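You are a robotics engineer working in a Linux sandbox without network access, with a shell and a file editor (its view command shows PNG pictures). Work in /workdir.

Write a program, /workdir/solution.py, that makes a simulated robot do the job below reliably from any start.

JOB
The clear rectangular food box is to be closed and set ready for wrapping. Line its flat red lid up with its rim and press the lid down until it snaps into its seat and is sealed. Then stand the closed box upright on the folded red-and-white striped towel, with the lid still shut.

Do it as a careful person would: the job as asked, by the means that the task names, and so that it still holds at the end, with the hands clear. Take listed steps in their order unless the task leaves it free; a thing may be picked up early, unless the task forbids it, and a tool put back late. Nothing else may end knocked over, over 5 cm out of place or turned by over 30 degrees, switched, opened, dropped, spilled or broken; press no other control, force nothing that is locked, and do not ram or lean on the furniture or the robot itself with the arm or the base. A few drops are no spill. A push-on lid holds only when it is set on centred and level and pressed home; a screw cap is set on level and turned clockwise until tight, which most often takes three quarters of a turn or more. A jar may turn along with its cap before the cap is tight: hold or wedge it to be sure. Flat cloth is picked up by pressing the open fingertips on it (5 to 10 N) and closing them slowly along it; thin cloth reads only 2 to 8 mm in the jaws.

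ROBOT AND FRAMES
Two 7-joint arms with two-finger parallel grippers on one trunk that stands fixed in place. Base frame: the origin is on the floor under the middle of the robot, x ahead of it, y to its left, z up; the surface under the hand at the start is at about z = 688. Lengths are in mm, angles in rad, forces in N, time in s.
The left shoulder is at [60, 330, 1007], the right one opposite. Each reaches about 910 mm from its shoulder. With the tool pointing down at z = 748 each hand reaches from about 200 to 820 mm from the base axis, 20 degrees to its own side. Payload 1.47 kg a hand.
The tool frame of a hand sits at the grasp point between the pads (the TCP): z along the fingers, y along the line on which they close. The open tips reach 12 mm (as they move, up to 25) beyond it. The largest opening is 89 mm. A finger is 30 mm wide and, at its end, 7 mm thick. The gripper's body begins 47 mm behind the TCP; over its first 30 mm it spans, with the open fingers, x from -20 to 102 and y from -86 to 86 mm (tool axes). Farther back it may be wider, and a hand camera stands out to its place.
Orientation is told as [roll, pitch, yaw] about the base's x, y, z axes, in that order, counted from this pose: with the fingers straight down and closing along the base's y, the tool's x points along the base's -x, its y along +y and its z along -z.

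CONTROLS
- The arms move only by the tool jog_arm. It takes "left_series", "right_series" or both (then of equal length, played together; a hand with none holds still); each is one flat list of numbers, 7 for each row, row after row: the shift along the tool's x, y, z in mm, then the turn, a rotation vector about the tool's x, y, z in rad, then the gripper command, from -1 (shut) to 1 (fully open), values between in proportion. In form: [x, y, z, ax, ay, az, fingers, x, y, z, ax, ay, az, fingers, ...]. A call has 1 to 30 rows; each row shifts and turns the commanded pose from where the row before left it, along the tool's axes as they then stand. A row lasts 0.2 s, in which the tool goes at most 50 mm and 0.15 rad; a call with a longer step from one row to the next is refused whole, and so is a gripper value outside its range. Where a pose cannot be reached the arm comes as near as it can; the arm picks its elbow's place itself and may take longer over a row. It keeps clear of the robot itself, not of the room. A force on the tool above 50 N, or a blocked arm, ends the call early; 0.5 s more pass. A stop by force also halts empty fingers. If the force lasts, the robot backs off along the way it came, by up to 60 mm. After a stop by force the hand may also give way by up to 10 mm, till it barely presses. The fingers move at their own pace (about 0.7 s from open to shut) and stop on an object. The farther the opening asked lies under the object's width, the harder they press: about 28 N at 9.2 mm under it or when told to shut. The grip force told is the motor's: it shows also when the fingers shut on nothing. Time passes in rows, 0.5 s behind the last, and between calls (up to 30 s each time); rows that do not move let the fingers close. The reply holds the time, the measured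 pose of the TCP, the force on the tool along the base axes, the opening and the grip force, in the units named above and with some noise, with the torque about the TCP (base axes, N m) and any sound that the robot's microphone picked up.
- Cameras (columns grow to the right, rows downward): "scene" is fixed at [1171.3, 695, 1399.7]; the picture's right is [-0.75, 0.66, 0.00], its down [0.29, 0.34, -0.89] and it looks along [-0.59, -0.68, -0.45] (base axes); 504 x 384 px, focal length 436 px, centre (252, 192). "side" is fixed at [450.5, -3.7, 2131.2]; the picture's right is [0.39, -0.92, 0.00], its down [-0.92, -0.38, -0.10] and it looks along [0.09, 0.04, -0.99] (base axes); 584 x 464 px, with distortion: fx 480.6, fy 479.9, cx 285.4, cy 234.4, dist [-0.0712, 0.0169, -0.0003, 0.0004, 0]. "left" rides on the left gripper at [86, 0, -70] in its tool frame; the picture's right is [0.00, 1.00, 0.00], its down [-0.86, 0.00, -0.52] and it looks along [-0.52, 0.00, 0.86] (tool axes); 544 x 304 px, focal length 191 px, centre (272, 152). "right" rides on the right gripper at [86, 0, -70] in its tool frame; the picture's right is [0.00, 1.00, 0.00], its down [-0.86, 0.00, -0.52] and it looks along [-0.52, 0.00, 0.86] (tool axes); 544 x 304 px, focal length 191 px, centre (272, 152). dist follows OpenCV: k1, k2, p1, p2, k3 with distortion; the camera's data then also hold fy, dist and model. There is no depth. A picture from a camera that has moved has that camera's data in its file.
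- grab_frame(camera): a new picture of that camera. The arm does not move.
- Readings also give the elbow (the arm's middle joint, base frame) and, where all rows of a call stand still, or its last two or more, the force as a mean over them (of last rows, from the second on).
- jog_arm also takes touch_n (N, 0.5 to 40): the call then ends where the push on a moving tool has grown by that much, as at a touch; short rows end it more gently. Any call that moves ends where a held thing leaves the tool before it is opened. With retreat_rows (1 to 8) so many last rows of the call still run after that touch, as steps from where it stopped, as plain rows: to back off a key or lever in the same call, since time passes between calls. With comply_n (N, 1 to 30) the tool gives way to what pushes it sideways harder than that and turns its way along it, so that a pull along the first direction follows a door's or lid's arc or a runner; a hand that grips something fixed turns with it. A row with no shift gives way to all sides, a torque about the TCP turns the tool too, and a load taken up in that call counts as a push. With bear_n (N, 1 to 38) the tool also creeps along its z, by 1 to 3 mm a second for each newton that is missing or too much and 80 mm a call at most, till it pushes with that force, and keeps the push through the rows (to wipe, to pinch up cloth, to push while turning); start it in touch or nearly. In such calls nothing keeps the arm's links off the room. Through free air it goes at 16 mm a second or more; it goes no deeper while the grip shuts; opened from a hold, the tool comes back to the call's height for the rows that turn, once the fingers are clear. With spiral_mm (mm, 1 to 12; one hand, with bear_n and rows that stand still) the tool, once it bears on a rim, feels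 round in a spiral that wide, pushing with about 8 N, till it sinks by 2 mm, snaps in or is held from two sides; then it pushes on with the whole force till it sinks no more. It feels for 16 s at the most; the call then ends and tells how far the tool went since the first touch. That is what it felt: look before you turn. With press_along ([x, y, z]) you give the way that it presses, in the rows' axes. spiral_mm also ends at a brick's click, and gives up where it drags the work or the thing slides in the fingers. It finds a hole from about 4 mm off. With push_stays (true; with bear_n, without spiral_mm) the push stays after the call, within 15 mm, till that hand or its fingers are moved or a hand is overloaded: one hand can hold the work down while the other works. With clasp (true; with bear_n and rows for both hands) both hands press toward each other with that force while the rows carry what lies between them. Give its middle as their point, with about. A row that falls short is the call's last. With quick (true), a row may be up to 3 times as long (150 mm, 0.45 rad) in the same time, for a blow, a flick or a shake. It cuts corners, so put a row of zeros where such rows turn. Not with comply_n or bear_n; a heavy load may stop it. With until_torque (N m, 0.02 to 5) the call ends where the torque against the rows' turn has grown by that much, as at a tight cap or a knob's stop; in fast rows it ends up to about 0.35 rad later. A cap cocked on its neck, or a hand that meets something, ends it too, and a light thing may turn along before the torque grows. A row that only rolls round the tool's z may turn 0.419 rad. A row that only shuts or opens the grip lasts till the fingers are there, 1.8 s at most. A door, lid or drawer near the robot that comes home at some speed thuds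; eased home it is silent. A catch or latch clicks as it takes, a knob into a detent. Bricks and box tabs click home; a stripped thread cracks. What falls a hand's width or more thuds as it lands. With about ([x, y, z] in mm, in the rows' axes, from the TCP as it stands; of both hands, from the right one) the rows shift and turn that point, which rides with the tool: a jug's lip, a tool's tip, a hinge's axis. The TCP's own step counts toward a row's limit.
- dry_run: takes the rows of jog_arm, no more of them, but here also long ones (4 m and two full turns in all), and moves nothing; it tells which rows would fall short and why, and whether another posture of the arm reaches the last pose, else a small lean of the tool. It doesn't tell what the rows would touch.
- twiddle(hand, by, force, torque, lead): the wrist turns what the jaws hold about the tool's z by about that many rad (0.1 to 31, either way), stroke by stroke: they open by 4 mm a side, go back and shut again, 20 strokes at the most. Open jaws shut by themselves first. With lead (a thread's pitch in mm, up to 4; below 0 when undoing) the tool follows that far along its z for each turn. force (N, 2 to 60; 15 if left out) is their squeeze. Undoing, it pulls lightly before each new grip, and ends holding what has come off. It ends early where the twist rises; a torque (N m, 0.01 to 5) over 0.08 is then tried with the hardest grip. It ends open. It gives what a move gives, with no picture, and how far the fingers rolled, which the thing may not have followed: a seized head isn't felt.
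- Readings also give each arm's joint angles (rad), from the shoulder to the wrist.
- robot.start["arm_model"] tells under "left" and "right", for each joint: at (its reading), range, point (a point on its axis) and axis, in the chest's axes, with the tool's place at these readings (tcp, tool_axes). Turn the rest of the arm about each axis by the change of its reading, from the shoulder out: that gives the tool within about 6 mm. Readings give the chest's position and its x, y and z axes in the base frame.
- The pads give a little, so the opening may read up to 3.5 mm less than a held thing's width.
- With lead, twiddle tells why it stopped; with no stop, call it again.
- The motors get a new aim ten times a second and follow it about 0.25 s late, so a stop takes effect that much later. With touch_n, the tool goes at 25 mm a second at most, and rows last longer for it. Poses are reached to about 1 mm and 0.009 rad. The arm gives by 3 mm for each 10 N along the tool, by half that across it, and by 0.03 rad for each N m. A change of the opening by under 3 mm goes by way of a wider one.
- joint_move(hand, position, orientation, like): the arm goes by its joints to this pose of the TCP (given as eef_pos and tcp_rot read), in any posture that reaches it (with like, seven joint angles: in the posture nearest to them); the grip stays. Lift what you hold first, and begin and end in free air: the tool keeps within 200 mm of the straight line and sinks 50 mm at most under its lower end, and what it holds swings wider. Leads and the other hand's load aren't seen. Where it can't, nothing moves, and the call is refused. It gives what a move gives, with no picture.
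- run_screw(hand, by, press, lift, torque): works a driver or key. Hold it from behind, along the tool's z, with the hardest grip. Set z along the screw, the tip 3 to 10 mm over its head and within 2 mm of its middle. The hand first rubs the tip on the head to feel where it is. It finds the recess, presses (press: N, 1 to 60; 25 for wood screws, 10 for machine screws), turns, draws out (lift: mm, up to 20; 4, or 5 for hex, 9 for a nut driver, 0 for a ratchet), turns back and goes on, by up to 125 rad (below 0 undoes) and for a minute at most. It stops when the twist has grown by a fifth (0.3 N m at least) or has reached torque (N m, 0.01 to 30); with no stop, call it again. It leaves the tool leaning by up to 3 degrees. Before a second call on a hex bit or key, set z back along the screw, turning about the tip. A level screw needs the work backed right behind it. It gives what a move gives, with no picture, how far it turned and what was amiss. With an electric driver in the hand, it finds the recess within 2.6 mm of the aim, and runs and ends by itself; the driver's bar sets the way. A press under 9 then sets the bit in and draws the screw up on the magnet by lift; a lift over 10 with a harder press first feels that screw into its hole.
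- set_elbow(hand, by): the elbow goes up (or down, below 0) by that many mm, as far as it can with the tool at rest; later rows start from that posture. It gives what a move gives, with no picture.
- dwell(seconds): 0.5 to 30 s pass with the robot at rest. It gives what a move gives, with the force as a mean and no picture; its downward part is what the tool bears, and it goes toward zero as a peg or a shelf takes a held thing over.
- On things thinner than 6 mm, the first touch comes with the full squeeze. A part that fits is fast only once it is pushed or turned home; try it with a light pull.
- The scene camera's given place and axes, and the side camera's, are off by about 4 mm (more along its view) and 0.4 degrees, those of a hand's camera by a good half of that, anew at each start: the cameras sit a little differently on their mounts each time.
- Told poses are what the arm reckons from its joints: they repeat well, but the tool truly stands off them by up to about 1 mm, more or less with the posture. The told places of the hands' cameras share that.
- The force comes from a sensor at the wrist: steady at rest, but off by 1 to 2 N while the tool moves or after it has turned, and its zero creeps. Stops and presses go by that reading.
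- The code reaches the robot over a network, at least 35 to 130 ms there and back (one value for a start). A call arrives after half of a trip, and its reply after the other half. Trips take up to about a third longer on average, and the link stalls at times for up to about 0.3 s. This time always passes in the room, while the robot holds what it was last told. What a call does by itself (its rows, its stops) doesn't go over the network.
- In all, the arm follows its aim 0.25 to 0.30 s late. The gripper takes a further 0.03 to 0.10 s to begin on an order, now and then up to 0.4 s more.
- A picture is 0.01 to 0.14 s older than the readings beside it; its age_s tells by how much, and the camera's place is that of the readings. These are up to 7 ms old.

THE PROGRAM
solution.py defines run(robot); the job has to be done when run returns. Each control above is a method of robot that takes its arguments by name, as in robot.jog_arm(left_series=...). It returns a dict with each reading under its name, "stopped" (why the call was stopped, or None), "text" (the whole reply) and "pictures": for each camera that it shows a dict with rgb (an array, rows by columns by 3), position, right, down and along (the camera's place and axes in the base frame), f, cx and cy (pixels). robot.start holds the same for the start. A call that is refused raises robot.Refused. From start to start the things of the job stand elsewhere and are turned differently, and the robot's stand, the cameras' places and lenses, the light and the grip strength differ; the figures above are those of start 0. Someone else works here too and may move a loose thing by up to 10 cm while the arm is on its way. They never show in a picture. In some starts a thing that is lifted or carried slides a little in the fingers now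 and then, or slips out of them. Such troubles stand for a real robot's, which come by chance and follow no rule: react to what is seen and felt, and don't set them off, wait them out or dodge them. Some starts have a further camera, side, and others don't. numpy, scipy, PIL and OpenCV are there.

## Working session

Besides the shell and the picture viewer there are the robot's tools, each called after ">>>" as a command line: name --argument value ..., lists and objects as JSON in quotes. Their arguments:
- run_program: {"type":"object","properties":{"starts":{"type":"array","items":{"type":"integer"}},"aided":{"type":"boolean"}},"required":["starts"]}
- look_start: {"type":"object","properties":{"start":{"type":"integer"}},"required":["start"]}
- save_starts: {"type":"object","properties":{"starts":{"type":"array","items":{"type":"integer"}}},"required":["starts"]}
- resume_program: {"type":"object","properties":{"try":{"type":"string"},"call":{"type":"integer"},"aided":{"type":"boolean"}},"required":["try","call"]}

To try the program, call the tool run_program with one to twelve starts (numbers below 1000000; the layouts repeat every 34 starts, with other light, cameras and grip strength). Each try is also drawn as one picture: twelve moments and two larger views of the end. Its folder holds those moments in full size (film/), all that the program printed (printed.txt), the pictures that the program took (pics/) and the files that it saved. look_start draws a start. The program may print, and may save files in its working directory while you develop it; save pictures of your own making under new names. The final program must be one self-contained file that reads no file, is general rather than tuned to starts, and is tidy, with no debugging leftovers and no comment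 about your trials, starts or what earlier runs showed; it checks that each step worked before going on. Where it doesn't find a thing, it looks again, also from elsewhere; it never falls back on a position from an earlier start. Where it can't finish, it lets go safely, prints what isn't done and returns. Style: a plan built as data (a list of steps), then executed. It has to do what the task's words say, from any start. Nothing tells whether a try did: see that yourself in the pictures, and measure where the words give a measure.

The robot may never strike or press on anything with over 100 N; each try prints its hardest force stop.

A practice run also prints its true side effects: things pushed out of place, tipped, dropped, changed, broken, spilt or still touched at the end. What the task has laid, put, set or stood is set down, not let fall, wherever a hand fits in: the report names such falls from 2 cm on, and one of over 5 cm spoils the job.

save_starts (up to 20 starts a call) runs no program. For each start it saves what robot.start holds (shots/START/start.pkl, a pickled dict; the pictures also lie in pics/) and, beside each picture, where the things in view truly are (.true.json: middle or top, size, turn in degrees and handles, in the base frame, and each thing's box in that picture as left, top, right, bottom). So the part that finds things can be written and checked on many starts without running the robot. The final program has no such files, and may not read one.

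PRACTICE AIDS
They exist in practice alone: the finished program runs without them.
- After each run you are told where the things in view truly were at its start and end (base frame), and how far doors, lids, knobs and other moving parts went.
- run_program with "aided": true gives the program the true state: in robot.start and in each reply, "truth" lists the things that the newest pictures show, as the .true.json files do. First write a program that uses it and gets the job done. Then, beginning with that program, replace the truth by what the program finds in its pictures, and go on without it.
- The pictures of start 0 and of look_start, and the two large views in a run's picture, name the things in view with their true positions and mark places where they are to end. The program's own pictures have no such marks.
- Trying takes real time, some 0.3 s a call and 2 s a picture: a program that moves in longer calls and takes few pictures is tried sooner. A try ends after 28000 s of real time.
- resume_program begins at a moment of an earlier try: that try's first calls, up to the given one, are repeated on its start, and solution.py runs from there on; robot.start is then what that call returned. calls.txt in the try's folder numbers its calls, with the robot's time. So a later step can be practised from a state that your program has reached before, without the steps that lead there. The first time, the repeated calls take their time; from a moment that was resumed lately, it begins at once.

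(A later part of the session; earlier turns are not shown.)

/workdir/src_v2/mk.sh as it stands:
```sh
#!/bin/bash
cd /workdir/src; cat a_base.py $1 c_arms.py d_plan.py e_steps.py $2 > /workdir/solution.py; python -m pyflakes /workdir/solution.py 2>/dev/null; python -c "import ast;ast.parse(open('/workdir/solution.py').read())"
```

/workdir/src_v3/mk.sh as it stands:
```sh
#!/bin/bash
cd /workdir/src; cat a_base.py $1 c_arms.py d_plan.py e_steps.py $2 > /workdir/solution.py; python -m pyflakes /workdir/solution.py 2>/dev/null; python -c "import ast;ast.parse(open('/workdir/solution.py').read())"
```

>>> run_program --starts '[381426,132,120,173,114,500378]' --aided true

```text
start 381426: the program ran to its end; ended at 236 s after 186 calls; force stops 0; side effects: none; picture: runs/046_start381426/film.png
truly, at the start (base frame, mm): food box middle [768.0, -191.0, 940.0], turned -69.0 degrees; folded tea towel middle [810.0, 212.0, 918.0], turned -13.0 degrees; lid middle [516.0, -21.0, 928.0], turned -135.0 degrees
truly, at the end (base frame, mm): food box middle [812.0, 208.0, 957.0], turned -46.0 degrees; folded tea towel middle [810.0, 212.0, 918.0], turned -13.0 degrees
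truly, parts that move: wide unit top drawer slides from 0 (shut) to 420 (open) mm: 0 at the start, 0 to 0 on the way, 0 at the end; dial turns from 0 (shut) to 355 (open) degrees: 0 at the start, 0 to 0 on the way, 0 at the end
setback injected: drop at 85
setback: the box is not in the jaws
setback: the closed box cannot be gripped where it stands
Done: the closed box stands on the towel.

start 132: the program ran to its end; ended at 222 s after 166 calls; force stops 0; side effects: none; picture: runs/046_start132/film.png
truly, at the start (base frame, mm): food box middle [607.0, -194.0, 940.0], turned -26.0 degrees; folded tea towel middle [776.0, 181.0, 918.0], turned -173.0 degrees; lid middle [516.0, -21.0, 928.0], turned -135.0 degrees
truly, at the end (base frame, mm): food box middle [773.0, 186.0, 957.0], turned -134.0 degrees; folded tea towel middle [780.0, 181.0, 918.0], turned -172.0 degrees
truly, parts that move: wide unit top drawer slides from 0 (shut) to 420 (open) mm: 0 at the start, 0 to 0 on the way, 0 at the end
setback injected: drop at 110
setback: the box is not in the jaws
Done: the closed box stands on the towel.

start 120: the program ran to its end; ended at 322 s after 346 calls; force stops 0; side effects: food box tipped; food box on the floor; food box/cap on the floor; picture: runs/046_start120/film.png
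truly, at the start (base frame, mm): food box middle [881.0, -277.0, 940.0], turned -120.0 degrees; folded tea towel middle [843.0, 217.0, 918.0], turned 105.0 degrees; lid middle [552.0, -56.0, 928.0], turned -135.0 degrees
truly, at the end (base frame, mm): food box middle [-7.0, 357.0, 37.0], turned 40.0 degrees; folded tea towel middle [846.0, 217.0, 918.0], turned 106.0 degrees
truly, parts that move: wide unit top drawer slides from 0 (shut) to 420 (open) mm: 0 at the start, 0 to 0 on the way, 0 at the end; spray bottle trigger turns from 0 (shut) to 20 (open) degrees: -0 at the start, -0 to -0 on the way, -0 at the end; spray head slides from 0 (shut) to 70 (open) mm: -0 at the start, -0 to -0 on the way, -0 at the end; tap spout turns from 0 (shut) to 75 (open) degrees: -0 at the start, -0 to -0 on the way, -0 at the end; spray boost button slides from 0 (shut) to 2 (open) mm: -0 at the start, -0 to -0 on the way, -0 at the end
setback injected: drop at 110
setback: the box is not in the jaws
setback while letting go: the lid is not to be seen
setback: a close look did not show the thing that was looked for
setback: the lid, the box and the towel are not all to be seen
setback: the lid, the box and the towel are not all to be seen
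setback: the lid, the box and the towel are not all to be seen
setback: the lid, the box and the towel are not all to be seen
setback: the lid, the box and the towel are not all to be seen
setback: the lid, the box and the towel are not all to be seen
setback: the lid, the box and the towel are not all to be seen
setback: a close look did not show the thing that was looked for
Not done: look at the lid from close by; take the lid off again, as it lies askew; slide the box to where both arms reach; pick up the lid; line the lid up with the rim; press the lid home; draw the closed box to where it can be gripped; pick up the closed box; stand the box on the towel; clear the hands and check the result

start 173: the program ran to its end; ended at 152 s after 117 calls; force stops 0; side effects: none; picture: runs/046_start173/film.png
truly, at the start (base frame, mm): food box middle [610.0, 409.0, 940.0], turned 49.0 degrees; folded tea towel middle [384.0, 552.0, 918.0], turned 67.0 degrees; tumbler middle [585.0, 565.0, 956.0], turned -90.0 degrees; lid middle [330.0, 350.0, 928.0], turned -90.0 degrees; mug middle [588.0, 675.0, 965.0], turned -150.0 degrees; spray boost button middle [702.0, -396.0, 1164.0], slid to -0.0 (shut 0.0, open 2.0); spray head middle [720.0, -397.0, 1159.0], slid to -0.0 (shut 0.0, open 70.0); cereal bowl middle [740.0, 660.0, 944.0], turned -90.0 degrees
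truly, at the end (base frame, mm): food box middle [380.0, 552.0, 957.0], turned 103.0 degrees; folded tea towel middle [384.0, 552.0, 918.0], turned 67.0 degrees; spray boost button middle [702.0, -396.0, 1164.0], slid to -0.0 (shut 0.0, open 2.0); lid middle [380.0, 553.0, 985.0], turned -78.0 degrees; spray head middle [720.0, -397.0, 1159.0], slid to -0.0 (shut 0.0, open 70.0); tumbler middle [585.0, 565.0, 956.0], turned -90.0 degrees
truly, parts that move: spray boost button slides from 0 (shut) to 2 (open) mm: -0 at the start, -0 to -0 on the way, -0 at the end; spray head slides from 0 (shut) to 70 (open) mm: -0 at the start, -0 to -0 on the way, -0 at the end; wide unit top drawer slides from 0 (shut) to 420 (open) mm: 0 at the start, 0 to 0 on the way, 0 at the end
setback injected: drop at 85
Done: the closed box stands on the towel.

start 114: the program ran to its end; ended at 191 s after 133 calls; force stops 0; side effects: none; picture: runs/046_start114/film.png
truly, at the start (base frame, mm): food box middle [773.0, -230.0, 940.0], turned -40.0 degrees; folded tea towel middle [905.0, 208.0, 918.0], turned 55.0 degrees; spray head middle [299.0, -860.0, 1159.0], slid to -0.0 (shut 0.0, open 70.0); tap spout middle [392.0, -955.0, 1256.0], turned to -0.0 degrees (shut 0.0, open 75.0); lid middle [552.0, -56.0, 928.0], turned -135.0 degrees; steel pot middle [313.0, -695.0, 764.0], turned -135.0 degrees; mug middle [445.0, -681.0, 772.0], turned -94.0 degrees
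truly, at the end (base frame, mm): food box middle [901.0, 207.0, 957.0], turned -42.0 degrees; folded tea towel middle [905.0, 208.0, 918.0], turned 55.0 degrees
truly, parts that move: spray head slides from 0 (shut) to 70 (open) mm: -0 at the start, -0 to -0 on the way, -0 at the end; tap spout turns from 0 (shut) to 75 (open) degrees: -0 at the start, -0 to -0 on the way, -0 at the end; wide unit top drawer slides from 0 (shut) to 420 (open) mm: 0 at the start, 0 to 0 on the way, 0 at the end; dial turns from 0 (shut) to 355 (open) degrees: 0 at the start, 0 to 0 on the way, 0 at the end
setback: the box is 43 mm from where it was
setback injected: drop at 45
Done: the closed box stands on the towel.

start 500378: the program ran to its end; ended at 239 s after 180 calls; force stops 0; side effects: none; picture: runs/046_start500378/film.png
truly, at the start (base frame, mm): food box middle [733.0, -213.0, 940.0], turned 54.0 degrees; folded tea towel middle [832.0, 224.0, 918.0], turned -174.0 degrees; spray head middle [264.0, -825.0, 1159.0], slid to -0.0 (shut 0.0, open 70.0); tap spout middle [357.0, -920.0, 1256.0], turned to -0.0 degrees (shut 0.0, open 75.0); lid middle [516.0, -21.0, 928.0], turned -135.0 degrees; steel pot middle [278.0, -659.0, 764.0], turned -135.0 degrees; mug middle [410.0, -645.0, 772.0], turned -94.0 degrees; tall cut glass middle [531.0, -616.0, 785.0], turned -123.0 degrees; mug middle [425.0, -497.0, 772.0], turned -16.0 degrees; mug middle [492.0, -700.0, 772.0], turned -37.0 degrees; wooden cup middle [355.0, -553.0, 751.0], turned -115.0 degrees; hand soap bottle middle [696.0, -762.0, 992.0], turned -123.0 degrees; short glass middle [473.0, -555.0, 754.0], turned -105.0 degrees; wine glass middle [524.0, -770.0, 814.0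], turned -135.0 degrees; tap temperature knob middle [366.0, -1029.0, 991.0], turned to -0.0 degrees (shut -45.0, open 45.0)
truly, at the end (base frame, mm): food box middle [828.0, 224.0, 957.0], turned 114.0 degrees; folded tea towel middle [832.0, 224.0, 918.0], turned -174.0 degrees
truly, parts that move: spray head slides from 0 (shut) to 70 (open) mm: -0 at the start, -0 to -0 on the way, -0 at the end; tap spout turns from 0 (shut) to 75 (open) degrees: -0 at the start, -0 to -0 on the way, -0 at the end; tap temperature knob turns from -45 (shut) to 45 (open) degrees: -0 at the start, -0 to -0 on the way, -0 at the end; wide unit top drawer slides from 0 (shut) to 420 (open) mm: 0 at the start, 0 to 0 on the way, 0 at the end; dial turns from 0 (shut) to 355 (open) degrees: 0 at the start, 0 to 0 on the way, 0 at the end
setback: the box is 37 mm from where it was
setback injected: drop at 45
setback: the box is not in the jaws
Done: the closed box stands on the towel.
```

```bash
cd /workdir/runs/046_start120 && ls | head -30; grep -n "injected" log.txt; awk '/injected/{f=1} f' log.txt | cut -c1-260 | head -70
```

```text
calls.txt
film
film.png
log.txt
notes.txt
pics
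printed.txt
see001.pkl
see002.pkl
see003.pkl
see004.pkl
see005.pkl
see006.pkl
see007.pkl
see008.pkl
see009.pkl
see010.pkl
see011.pkl
see012.pkl
see013.pkl
see014.pkl
see015.pkl
see016.pkl
see017.pkl
see018.pkl
see019.pkl
see020.pkl
see021.pkl
see022.pkl
see023.pkl
268:## setback injected: drop at 110
## setback injected: drop at 110
91 t=131.0 jog_arm _stand2>stand_box>_drop>fingers {'left_series': 2}
      left  p [750.5, 183.3, 998.1] r [-0.1, 67.2, 112.2] F [-0.1, -0.1, -0.5] T [0.04, 0.01, -0.01] w 88.7 g 0 q [0.07, 0.6, -0.17, 1.48, 1.44, 1.16, -1.97]
      truth [('food b', [770.0, 135.0, 968.0], -72.0, 25), ('lid', [775.0, 124.0, 994.0], -72.0, 25)]
92 t=132.1 jog_arm _stand2>stand_box>_drop>move {'left_series': 2}
      left  p [727.5, 238.6, 999.1] r [-0.2, 67.2, 112.1] F [0.2, -0.4, -0.1] T [-0.01, 0.01, -0.02] w 88.7 g 0 q [-0.01, 0.54, -0.19, 1.57, 1.41, 1.25, -2.02]
      truth [('food b', [729.0, 154.0, 948.0], -92.0, 14), ('lid', [722.0, 154.0, 977.0], -92.0, 14)]
93 t=133.7 jog_arm _stand2>stand_box>_drop>fingers {'left_series': 2}
      left  p [727.4, 239.3, 999.3] r [-0.4, 67.4, 111.9] F [-0.5, 0.4, 2.8] T [-0.04, 0.03, -0.05] w 8.8 g 28 q [-0.01, 0.54, -0.19, 1.57, 1.41, 1.25, -2.03]
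      truth [('food b', [679.0, 167.0, 939.0], -124.0, 14), ('lid', [674.0, 172.0, 968.0], -124.0, 14)]
##           setback: the box is not in the jaws
94 t=135.3 jog_arm let_go>lower_box>feel {'left_series': 30, 'touch_n': 8}
      left  p [727.8, 239.5, 999.3] r [-1.4, 67.7, 110.8] F [-1.0, 0.0, 1.6] T [0.03, 0.01, 0.0] w 8.8 g 27 q [-0.02, 0.55, -0.19, 1.57, 1.41, 1.25, -2.04]
      truth [('food b', [680.0, 167.0, 940.0], -123.0, 14), ('lid', [675.0, 172.0, 968.0], -123.0, 14)]
      | stopped in row 6 (left hand): the force on the tool changed by as much as was asked; the commanded pose now lies on the row's line, as far along as the tool got
95 t=137.0 jog_arm let_go>lower_box>fingers {'left_series': 2}
      left  p [727.8, 239.1, 999.2] r [0.1, 67.3, 112.2] F [0.1, 0.0, 0.1] T [0.01, 0.02, -0.01] w 88.7 g 0 q [-0.02, 0.55, -0.19, 1.56, 1.4, 1.25, -2.02]
      truth [('food b', [187.0, 417.0, 90.0], 66.0, 145)]
      | heard: thud, thud
96 t=139.0 jog_arm let_go>lower_box>move {'left_series': 7}
      left  p [708.4, 284.7, 1001.2] r [-0.1, 67.3, 112.1] F [0.0, 0.0, -0.2] T [-0.02, 0.0, 0.0] w 88.7 g 0 q [-0.08, 0.51, -0.22, 1.61, 1.37, 1.33, -2.06]
      truth [('food b', [-7.0, 357.0, 37.0], 40.0, 180)]
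97 t=140.2 jog_arm let_go>lower_box>move {'left_series': 3}
      left  p [705.3, 293.1, 1044.2] r [-0.1, 67.2, 112.2] F [-0.3, -0.1, -0.2] T [-0.02, -0.03, 0.04] w 88.7 g 0 q [-0.1, 0.46, -0.22, 1.57, 1.34, 1.37, -1.98]
      truth [('food b', [-7.0, 357.0, 37.0], 40.0, 180)]
98 grab left
##           look 25 ('left',) t 140.2 [88.7, 0.0] 
##           setback while letting go: the lid is not to be seen
99 t=141.2 jog_arm let_go>rise>move {'left_series': 1}
      left  p [704.9, 292.6, 1059.8] r [0.0, 67.2, 112.2] F [-0.2, -0.2, -0.1] T [0.0, -0.01, 0.03] w 88.7 g 0 q [-0.1, 0.44, -0.22, 1.56, 1.32, 1.38, -1.94]
      truth [('food b', [-7.0, 357.0, 37.0], 40.0, 180)]
100 t=142.1 jog_arm let_go>park>rise>move {'left_series': 1}
      left  p [704.9, 292.4, 1091.9] r [-0.1, 67.3, 112.1] F [-0.1, -0.2, -0.2] T [-0.02, -0.02, 0.03] w 88.7 g 0 q [-0.1, 0.42, -0.22, 1.51, 1.31, 1.4, -1.88]
      truth [('food b', [-7.0, 357.0, 37.0], 40.0, 180)]
101 t=145.1 joint_move let_go>park>swing {'hand': 'left'}
      left  p [389.9, 329.7, 1235.8] r [0.1, 50.1, -179.8] F [-0.6, -0.4, -0.1] T [0.04, -0.07, 0.04] w 88.7 g 0 q [0.0, -1.06, 0.0, 2.44, -0.0, 0.88, 0.0]
      truth [('food b', [-7.0, 357.0, 37.0], 40.0, 180)]
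##  145.1 s  find the lid, the box and the towel
102 t=146.9 jog_arm survey>travel>move {'left_series': 6, 'right_series': 6}
      left  p [389.7, 330.8, 1237.2] r [0.1, 50.0, -179.8] F [-0.5, -0.6, 0.0] T [0.06, -0.06, 0.07] w 88.7 g 0 q [0.0, -1.06, -0.0, 2.44, -0.0, 0.89, 0.0]
      right p [390.2, -330.4, 1237.2] r [0.0, 50.0, -179.9] F [-0.7, 0.0, -1.2] T [0.01, -0.2, -0.01] w 88.7 g 0 q [-0.15, -1.06, 0.07, 2.44, 0.17, 0.9, -0.14]
      truth [('food b', [-7.0, 357.0, 37.0], 40.0, 180)]
103 grab left
104 grab right
##           look 26 ('left', 'right') t 146.9 [88.7, 88.7] {'left': array([-2.21,  0.4 ,  1.49]), 'right': array([-1.58, -0.92,  1.78])}
105 grab scene
106 grab side
##           look 27 ('scene', 'side') t 146.9 [88.7, 88.7] 
107 t=149.6 jog_arm survey>travel>move {'left_series': 6, 'right_series': 6}
      left  p [390.8, 329.8, 1236.7] r [0.0, 19.8, 180.0] F [-0.7, -0.7, -0.3] T [0.1, -0.11, 0.05] w 88.7 g 0 q [0.0, -0.64, 0.0, 1.93, 0.0, 1.51, 0.0]
      right p [390.7, -329.7, 1236.5] r [0.0, 20.1, 179.8] F [0.0, 0.4, -1.0] T [-0.05, -0.06, -0.03] w 88.7 g 0 q [-0.17, -0.65, 0.09, 1.93, 0.09, 1.5, -0.08]
      truth [('food b', [-7.0, 357.0, 37.0], 40.0, 180)]
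108 grab left
109 grab right
##           look 28 ('left', 'right') t 149.6 [88.7, 88.7] {'left': array([-2.08,  0.42,  1.76]), 'right': array([-1.71, -0.92,  2.45])}
110 grab scene
111 grab side
##           look 29 ('scene', 'side') t 149.6 [88.7, 88.7] 
112 t=152.4 jog_arm survey>travel>move {'left_series': 6, 'right_series': 6}
      left  p [328.9, 141.0, 1236.6] r [-0.1, 44.9, 144.8] F [-0.7, -0.4, 0.0] T [0.04, -0.07, 0.1] w 88.7 g 0 q [0.34, -1.01, 0.12, 2.35, 0.26, 1.03, -0.21]
      right p [330.6, -519.1, 1237.0] r [-0.2, 44.9, 145.1] F [-0.3, 0.3, -1.1] T [-0.09, -0.13, -0.02] w 88.7 g 0 q [-0.47, -1.0, -0.07, 2.35, -0.13, 1.0, 0.1]
      truth [('food b', [-7.0, 357.0, 37.0], 40.0, 180)]
113 grab left
114 grab right
##           look 30 ('left', 'right') t 152.4 [88.7, 88.7] {'left': array([-2.13,  0.39,  1.73]), 'right': array([-1.56, -0.43,  2.28])}
115 grab scene
116 grab side
##           look 31 ('scene', 'side') t 152.4 [88.7, 88.7] 
117 t=156.3 jog_arm survey>travel>move {'left_series': 12, 'right_series': 12}
      left  p [331.2, 519.7, 1237.0] r [0.0, 45.0, -145.0] F [-0.1, -0.8, 0.0] T [0.08, -0.04, 0.05] w 88.7 g 0 q [-0.4, -1.0, -0.1, 2.35, -0.2, 1.01, 0.16]
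```

View /workdir/runs/046_start120/film.png

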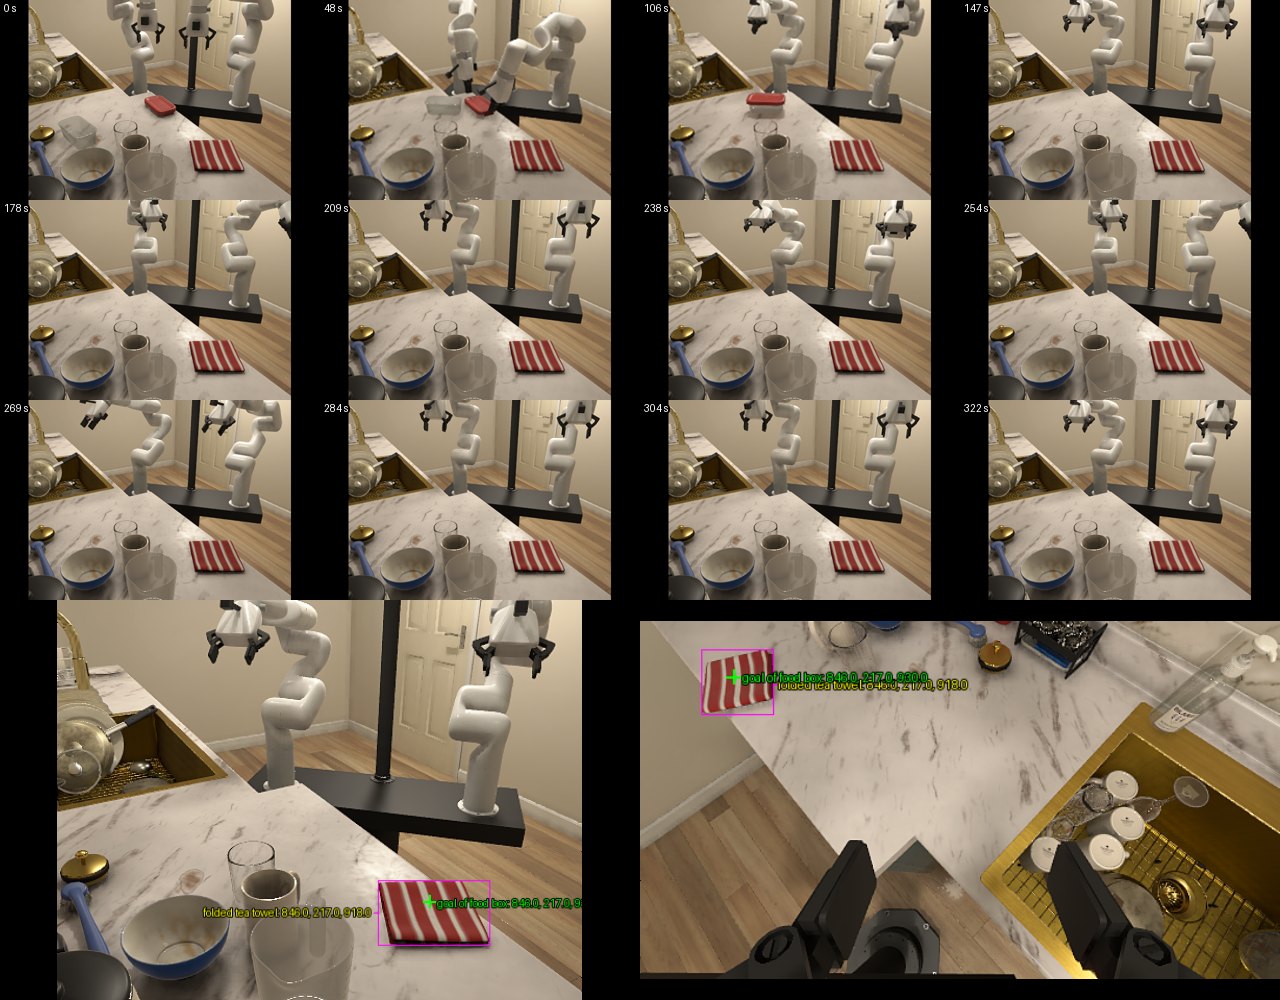

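```bash
cd /workdir/runs && for s in 381426 132 500378 173 114; do echo "=== $s"; grep -E "^ *[0-9]+\.[0-9] s|setback|Done" 046_start$s/notes.txt | awk '/injected/{f=1} f'; awk '/drag_box/{print; getline; print; getline; print}' 046_start$s/log.txt | cut -c1-200; done
```

```text
=== 381426
setback injected: drop at 85
          setback: the box is not in the jaws
 137.6 s  find the lid, the box and the towel
 142.0 s  look at the lid from close by
 146.1 s  draw the closed box to where it can be gripped
 157.1 s  pick up the closed box
          setback: the closed box cannot be gripped where it stands
 162.2 s  find the lid, the box and the towel
 165.3 s  look at the lid from close by
 169.5 s  draw the closed box to where it can be gripped
 181.3 s  pick up the closed box
 201.8 s  stand the box on the towel
 217.9 s  clear the hands and check the result
Done: the closed box stands on the towel.
104 t=148.5 jog_arm drag_box>touch_lid>travel>move {'left_series': 6}
      left  p [752.7, 142.6, 1059.7] r [-0.4, 30.2, -170.6] F [0.3, -0.3, -0.8] T [0.04, 0.0, 0.07] w 70.0 g 0 q [0.44, 0.51, -0.16, 1.28, -0.22, 0.9, 0.58]
      truth [('food b', [745.0, 136.0, 955.0], -80.0, 12), ('lid', [744.0, 130.0, 983.0], -80.0, 12)]
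106 t=149.6 jog_arm drag_box>touch_lid>move {'left_series': 2}
      left  p [751.9, 144.0, 1024.4] r [0.3, 30.0, -170.2] F [0.6, -0.2, -0.2] T [0.02, 0.07, 0.06] w 70.0 g 0 q [0.44, 0.51, -0.16, 1.38, -0.22, 0.8, 0.6]
      truth [('food b', [745.0, 136.0, 955.0], -80.0, 12), ('lid', [744.0, 130.0, 983.0], -80.0, 12)]
107 t=151.3 jog_arm drag_box>touch_lid>feel {'left_series': 17, 'touch_n': 2}
      left  p [752.5, 144.3, 1020.1] r [0.2, 30.0, -170.3] F [-0.1, 0.3, 1.0] T [0.05, 0.01, 0.0] w 70.0 g 0 q [0.44, 0.52, -0.16, 1.38, -0.22, 0.79, 0.6]
      truth [('food b', [745.0, 134.0, 955.0], -80.0, 9), ('lid', [744.0, 129.0, 984.0], -80.0, 9)]
108 t=155.9 jog_arm drag_box {'left_series': 20, 'bear_n': 5, 'press_along': [-0.4994813555186417, -0.002598970010490975, 0.8663207378587592]}
      left  p [671.8, 87.5, 989.4] r [0.0, 29.9, -155.6] F [0.0, 0.1, -0.1] T [0.02, -0.04, -0.01] w 70.0 g 0 q [0.69, 0.41, -0.25, 1.59, -0.41, 0.86, 1.13]
      truth [('food b', [715.0, 104.0, 955.0], -67.0, 34), ('lid', [700.0, 98.0, 979.0], -67.0, 34)]
109 t=157.1 jog_arm drag_box>leave_lid>move {'left_series': 3}
      left  p [671.5, 88.2, 1039.8] r [0.0, 29.9, -155.6] F [0.0, 0.1, -0.2] T [-0.01, 0.0, -0.01] w 88.8 g 0 q [0.69, 0.38, -0.24, 1.49, -0.38, 0.98, 1.07]
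      truth [('food b', [728.0, 106.0, 950.0], -63.0, 18), ('lid', [720.0, 101.0, 978.0], -63.0, 18)]
124 t=172.2 jog_arm drag_box>touch_lid>travel>move {'left_series': 8}
      left  p [739.5, 112.0, 1057.7] r [0.3, 29.8, -153.6] F [0.3, 0.2, 0.1] T [-0.01, 0.03, -0.01] w 70.0 g 0 q [0.8, 0.67, -0.63, 1.12, 0.01, 1.08, 0.81]
      truth [('food b', [728.0, 106.0, 950.0], -63.0, 18), ('lid', [720.0, 101.0, 978.0], -63.0, 18)]
126 t=173.3 jog_arm drag_box>touch_lid>move {'left_series': 2}
      left  p [741.3, 112.1, 1019.5] r [0.0, 30.1, -153.7] F [-0.3, 0.0, -0.1] T [0.0, -0.03, -0.02] w 70.0 g 0 q [0.85, 0.69, -0.68, 1.22, 0.04, 0.97, 0.82]
      truth [('food b', [728.0, 106.0, 950.0], -63.0, 18), ('lid', [720.0, 101.0, 978.0], -63.0, 18)]
127 t=174.9 jog_arm drag_box>touch_lid>feel {'left_series': 16, 'touch_n': 2}
      left  p [740.7, 113.0, 1014.2] r [0.0, 30.1, -153.7] F [0.0, -0.2, -0.1] T [0.02, -0.01, 0.01] w 70.0 g 0 q [0.85, 0.69, -0.68, 1.24, 0.04, 0.96, 0.82]
      truth [('food b', [728.0, 106.0, 950.0], -63.0, 18), ('lid', [720.0, 101.0, 978.0], -63.0, 18)]
128 t=179.3 jog_arm drag_box {'left_series': 19, 'bear_n': 5, 'press_along': [-0.5012130046737978, -1.3877787807814457e-17, 0.8653239416229411]}
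      left  p [664.5, 67.3, 997.7] r [0.0, 30.3, -153.6] F [1.6, 0.5, 4.0] T [-0.03, -0.03, -0.01] w 70.0 g 1 q [1.11, 0.52, -0.74, 1.55, -0.11, 0.87, 1.01]
      truth [('food b', [676.0, 77.0, 940.0], -45.0, 0), ('lid', [676.0, 77.0, 969.0], -46.0, 0)]
129 t=180.5 jog_arm drag_box>leave_lid>move {'left_series': 3}
      left  p [663.3, 67.1, 1043.5] r [-0.1, 30.2, -153.7] F [0.0, 0.2, 0.3] T [-0.03, 0.05, -0.01] w 88.8 g 0 q [1.1, 0.49, -0.74, 1.45, -0.11, 0.99, 0.98]
      truth [('food b', [675.0, 77.0, 940.0], -45.0, 0), ('lid', [675.0, 77.0, 969.0], -46.0, 0)]
130 t=181.3 jog_arm drag_box>leave_lid>move {'left_series': 1}
      left  p [664.9, 67.5, 1047.8] r [-0.3, 30.2, -153.8] F [0.1, 0.0, 0.0] T [0.0, 0.02, 0.0] w 88.8 g 0 q [1.09, 0.5, -0.74, 1.43, -0.11, 1.01, 0.97]
      truth [('food b', [675.0, 77.0, 940.0], -45.0, 0), ('lid', [675.0, 77.0, 969.0], -46.0, 0)]
=== 132
setback injected: drop at 110
          setback: the box is not in the jaws
 148.7 s  find the lid, the box and the towel
 153.1 s  look at the lid from close by
 157.4 s  draw the closed box to where it can be gripped
 169.4 s  pick up the closed box
 189.7 s  stand the box on the towel
 206.8 s  clear the hands and check the result
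Done: the closed box stands on the towel.
104 t=159.8 jog_arm drag_box>touch_lid>travel>move {'left_series': 6}
      left  p [645.9, 105.1, 1041.9] r [0.3, 0.0, 164.5] F [-0.2, -0.1, -0.2] T [-0.01, -0.04, -0.03] w 70.0 g 0 q [0.37, 0.59, -0.01, 1.01, 0.01, 1.54, 0.09]
      truth [('food b', [646.0, 105.0, 940.0], -105.0, 0), ('lid', [646.0, 105.0, 969.0], -105.0, 0)]
106 t=161.1 jog_arm drag_box>touch_lid>move {'left_series': 2}
      left  p [645.7, 105.0, 1007.1] r [-0.2, 0.1, 164.5] F [-0.1, -0.3, 0.5] T [0.01, -0.03, -0.04] w 70.0 g 0 q [0.38, 0.56, -0.02, 1.15, 0.0, 1.42, 0.09]
      truth [('food b', [646.0, 105.0, 940.0], -105.0, 0), ('lid', [646.0, 105.0, 969.0], -105.0, 0)]
107 t=163.8 jog_arm drag_box>touch_lid>feel {'left_series': 17, 'touch_n': 2}
      left  p [645.8, 105.3, 993.9] r [-0.2, 0.1, 164.5] F [0.0, -0.1, 0.6] T [-0.01, 0.02, 0.01] w 70.0 g 0 q [0.38, 0.56, -0.01, 1.2, 0.0, 1.38, 0.09]
      truth [('food b', [646.0, 105.0, 940.0], -105.0, 0), ('lid', [646.0, 105.0, 969.0], -105.0, 0)]
108 t=167.2 jog_arm drag_box {'left_series': 14, 'bear_n': 5, 'press_along': [-0.0019999986666669337, 0.002999989500013025, 0.9999935000130418]}
      left  p [602.9, 62.4, 993.1] r [-0.3, 0.0, 150.4] F [1.1, 1.4, 5.1] T [0.02, -0.03, 0.0] w 70.4 g 2 q [0.43, 0.46, 0.05, 1.35, -0.03, 1.33, -0.04]
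      truth [('food b', [603.0, 63.0, 940.0], -119.0, 0), ('lid', [603.0, 63.0, 969.0], -119.0, 0)]
109 t=168.5 jog_arm drag_box>leave_lid>move {'left_series': 3}
      left  p [601.6, 61.5, 1038.4] r [-0.2, 0.0, 150.3] F [0.4, 0.1, 0.0] T [-0.02, 0.05, 0.0] w 88.4 g 0 q [0.43, 0.47, 0.05, 1.21, -0.03, 1.46, -0.04]
      truth [('food b', [603.0, 63.0, 940.0], -120.0, 0), ('lid', [603.0, 63.0, 969.0], -119.0, 0)]
110 t=169.4 jog_arm drag_box>leave_lid>move {'left_series': 1}
      left  p [602.7, 62.7, 1043.7] r [-0.3, 0.0, 150.4] F [0.1, -0.2, -0.1] T [0.02, 0.01, -0.01] w 88.4 g 0 q [0.43, 0.48, 0.05, 1.18, -0.03, 1.48, -0.04]
      truth [('food b', [603.0, 63.0, 940.0], -120.0, 0), ('lid', [603.0, 63.0, 969.0], -119.0, 0)]
=== 500378
setback injected: drop at 45
          setback: the box is not in the jaws
 177.1 s  find the lid, the box and the towel
 178.9 s  look at the lid from close by
 183.8 s  pick up the closed box
 207.7 s  stand the box on the towel
 224.1 s  clear the hands and check the result
Done: the closed box stands on the towel.
=== 173
setback injected: drop at 85
 137.4 s  clear the hands and check the result
Done: the closed box stands on the towel.
=== 114
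setback injected: drop at 45
 174.1 s  clear the hands and check the result
Done: the closed box stands on the towel.
```

```bash
cd /workdir && src/mk.sh b_eyes.py && awk 'length>120' solution.py; wc -l solution.py; grep -n -E "truth|open\(|pickle|injected" solution.py; cp solution.py dev/final_d.py; diff dev/final_b.py solution.py
```

```text
1333 solution.py
7a8
> import copy
169,171c170,172
< def fingertips(lean):
<     """Shut fingers that stand on a level face; if they lean, on the edge away from the camera."""
<     return AHEAD @ turn("y", lean) @ shift(FINGER / 2 * np.sign(lean), 0, -TIP)
---
> def fingertips(lean, tip=TIP):
>     """Fingers that stand on a level face; if they lean, on the edge away from the camera."""
>     return AHEAD @ turn("y", lean) @ shift(FINGER / 2 * np.sign(lean), 0, -tip)
181a183
> TRUSTED = 8                         # a view counts in full where it places things to within this
228a231,234
>     def slack(self, points):
>         """How far off the camera's error may put these points."""
>         return self.error * np.hypot(1, np.linalg.norm(points - self.eye, axis=-1) / 500)
> 
242,243c248,250
<     def hide(self, points):
<         """Make unknown what lies behind these points' hull."""
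---
>     def without(self, points):
>         """A copy in which what lies behind these points' hull is unknown."""
>         view = copy.deepcopy(self)
245c252
<             for values in self.maps.values():
---
>             for values in view.maps.values():
246a254
>         return view
275,276c283
<     errors = [view.error * math.hypot(1, np.linalg.norm(at(seed) - view.eye) / 500) for view in views]
<     stiffness = np.r_[spread, np.repeat(errors, 3)] ** -2.0
---
>     stiffness = np.r_[spread, np.repeat([view.slack(at(seed)) for view in views], 3)] ** -2.0
298,299c305,307
<     """The sum of the views' slopes on a level plane, each of length 1 at the most. A thing's foot
<     bounds it on a camera's near side and its top on the far side; only that side's slopes count."""
---
>     """The sum of the views' slopes on a level plane, each of length 1 at the most, and less where
>     the view is far or grazing. A thing's foot bounds it on a camera's near side and its top on the
>     far side; only that side's slopes count."""
312c320,321
<         total += slope / np.maximum(0.2, steepness) * ((near == near_side) & (weight > 0.8))
---
>         trust = (TRUSTED * -z / np.sqrt(x * x + y * y + z * z) / view.slack(plane)).clip(0, 1)
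>         total += trust * slope / np.maximum(0.2, steepness) * ((near == near_side) & (weight > 0.8))
362,367c371,380
<     """The towel's pose. While too much of it is hidden to tell otherwise, it is where it was."""
<     for view in views:
<         view.hide(apply(lid, LID_HULL * [1.12, 1.15, 1]))
<     (score, pose), = search(views, LOOKS["towel"], centre, radius)
<     if score > 0.7 and (before is None or score > 1.3 * search(views, LOOKS["towel"], at(before), 0)[0][0]):
<         return pose
---
>     """The towel's pose. It is where it was, unless a new place fits clearly better and some view
>     shows most of its outline there."""
>     def score(some, pose):
>         return search(some, LOOKS["towel"], at(pose), 0)[0][0]
> 
>     views = [view.without(apply(lid, LID_HULL * [1.12, 1.15, 1])) for view in views]
>     to_beat = 0 if before is None else 1.3 * score(views, before)
>     for total, pose in search(views, LOOKS["towel"], centre, radius, 3):
>         if total > to_beat and max(score([view], pose) for view in views) > 0.55:
>             return pose
703,704c716,717
<     side, lean = options((-1, 1), np.array([0, 15]) * DEG)
<     grips = shift(z=SEAT + PANEL + 16) @ turn("z", side * math.pi / 2) @ AHEAD @ turn("y", lean)
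---
>     side, lean = options((-1, 1), np.array([0, 15, 30, 45]) * DEG)
>     grips = shift(z=SEAT + PANEL) @ turn("z", side * math.pi / 2) @ fingertips(lean, 16)
1191,1192c1204,1205
<         self.rig.play({hand: self.rig.still(hand, 3) + rows}, bear_n=5)
<         self.lid = goal @ shift(z=SEAT)
---
>         self.rig.play({hand: self.rig.still(hand, 3) + rows}, bear_n=5, press_along=(-grip[2, :3]).tolist())
>         self.lid, self.rig.opening[hand] = goal @ shift(z=SEAT), OPEN
```

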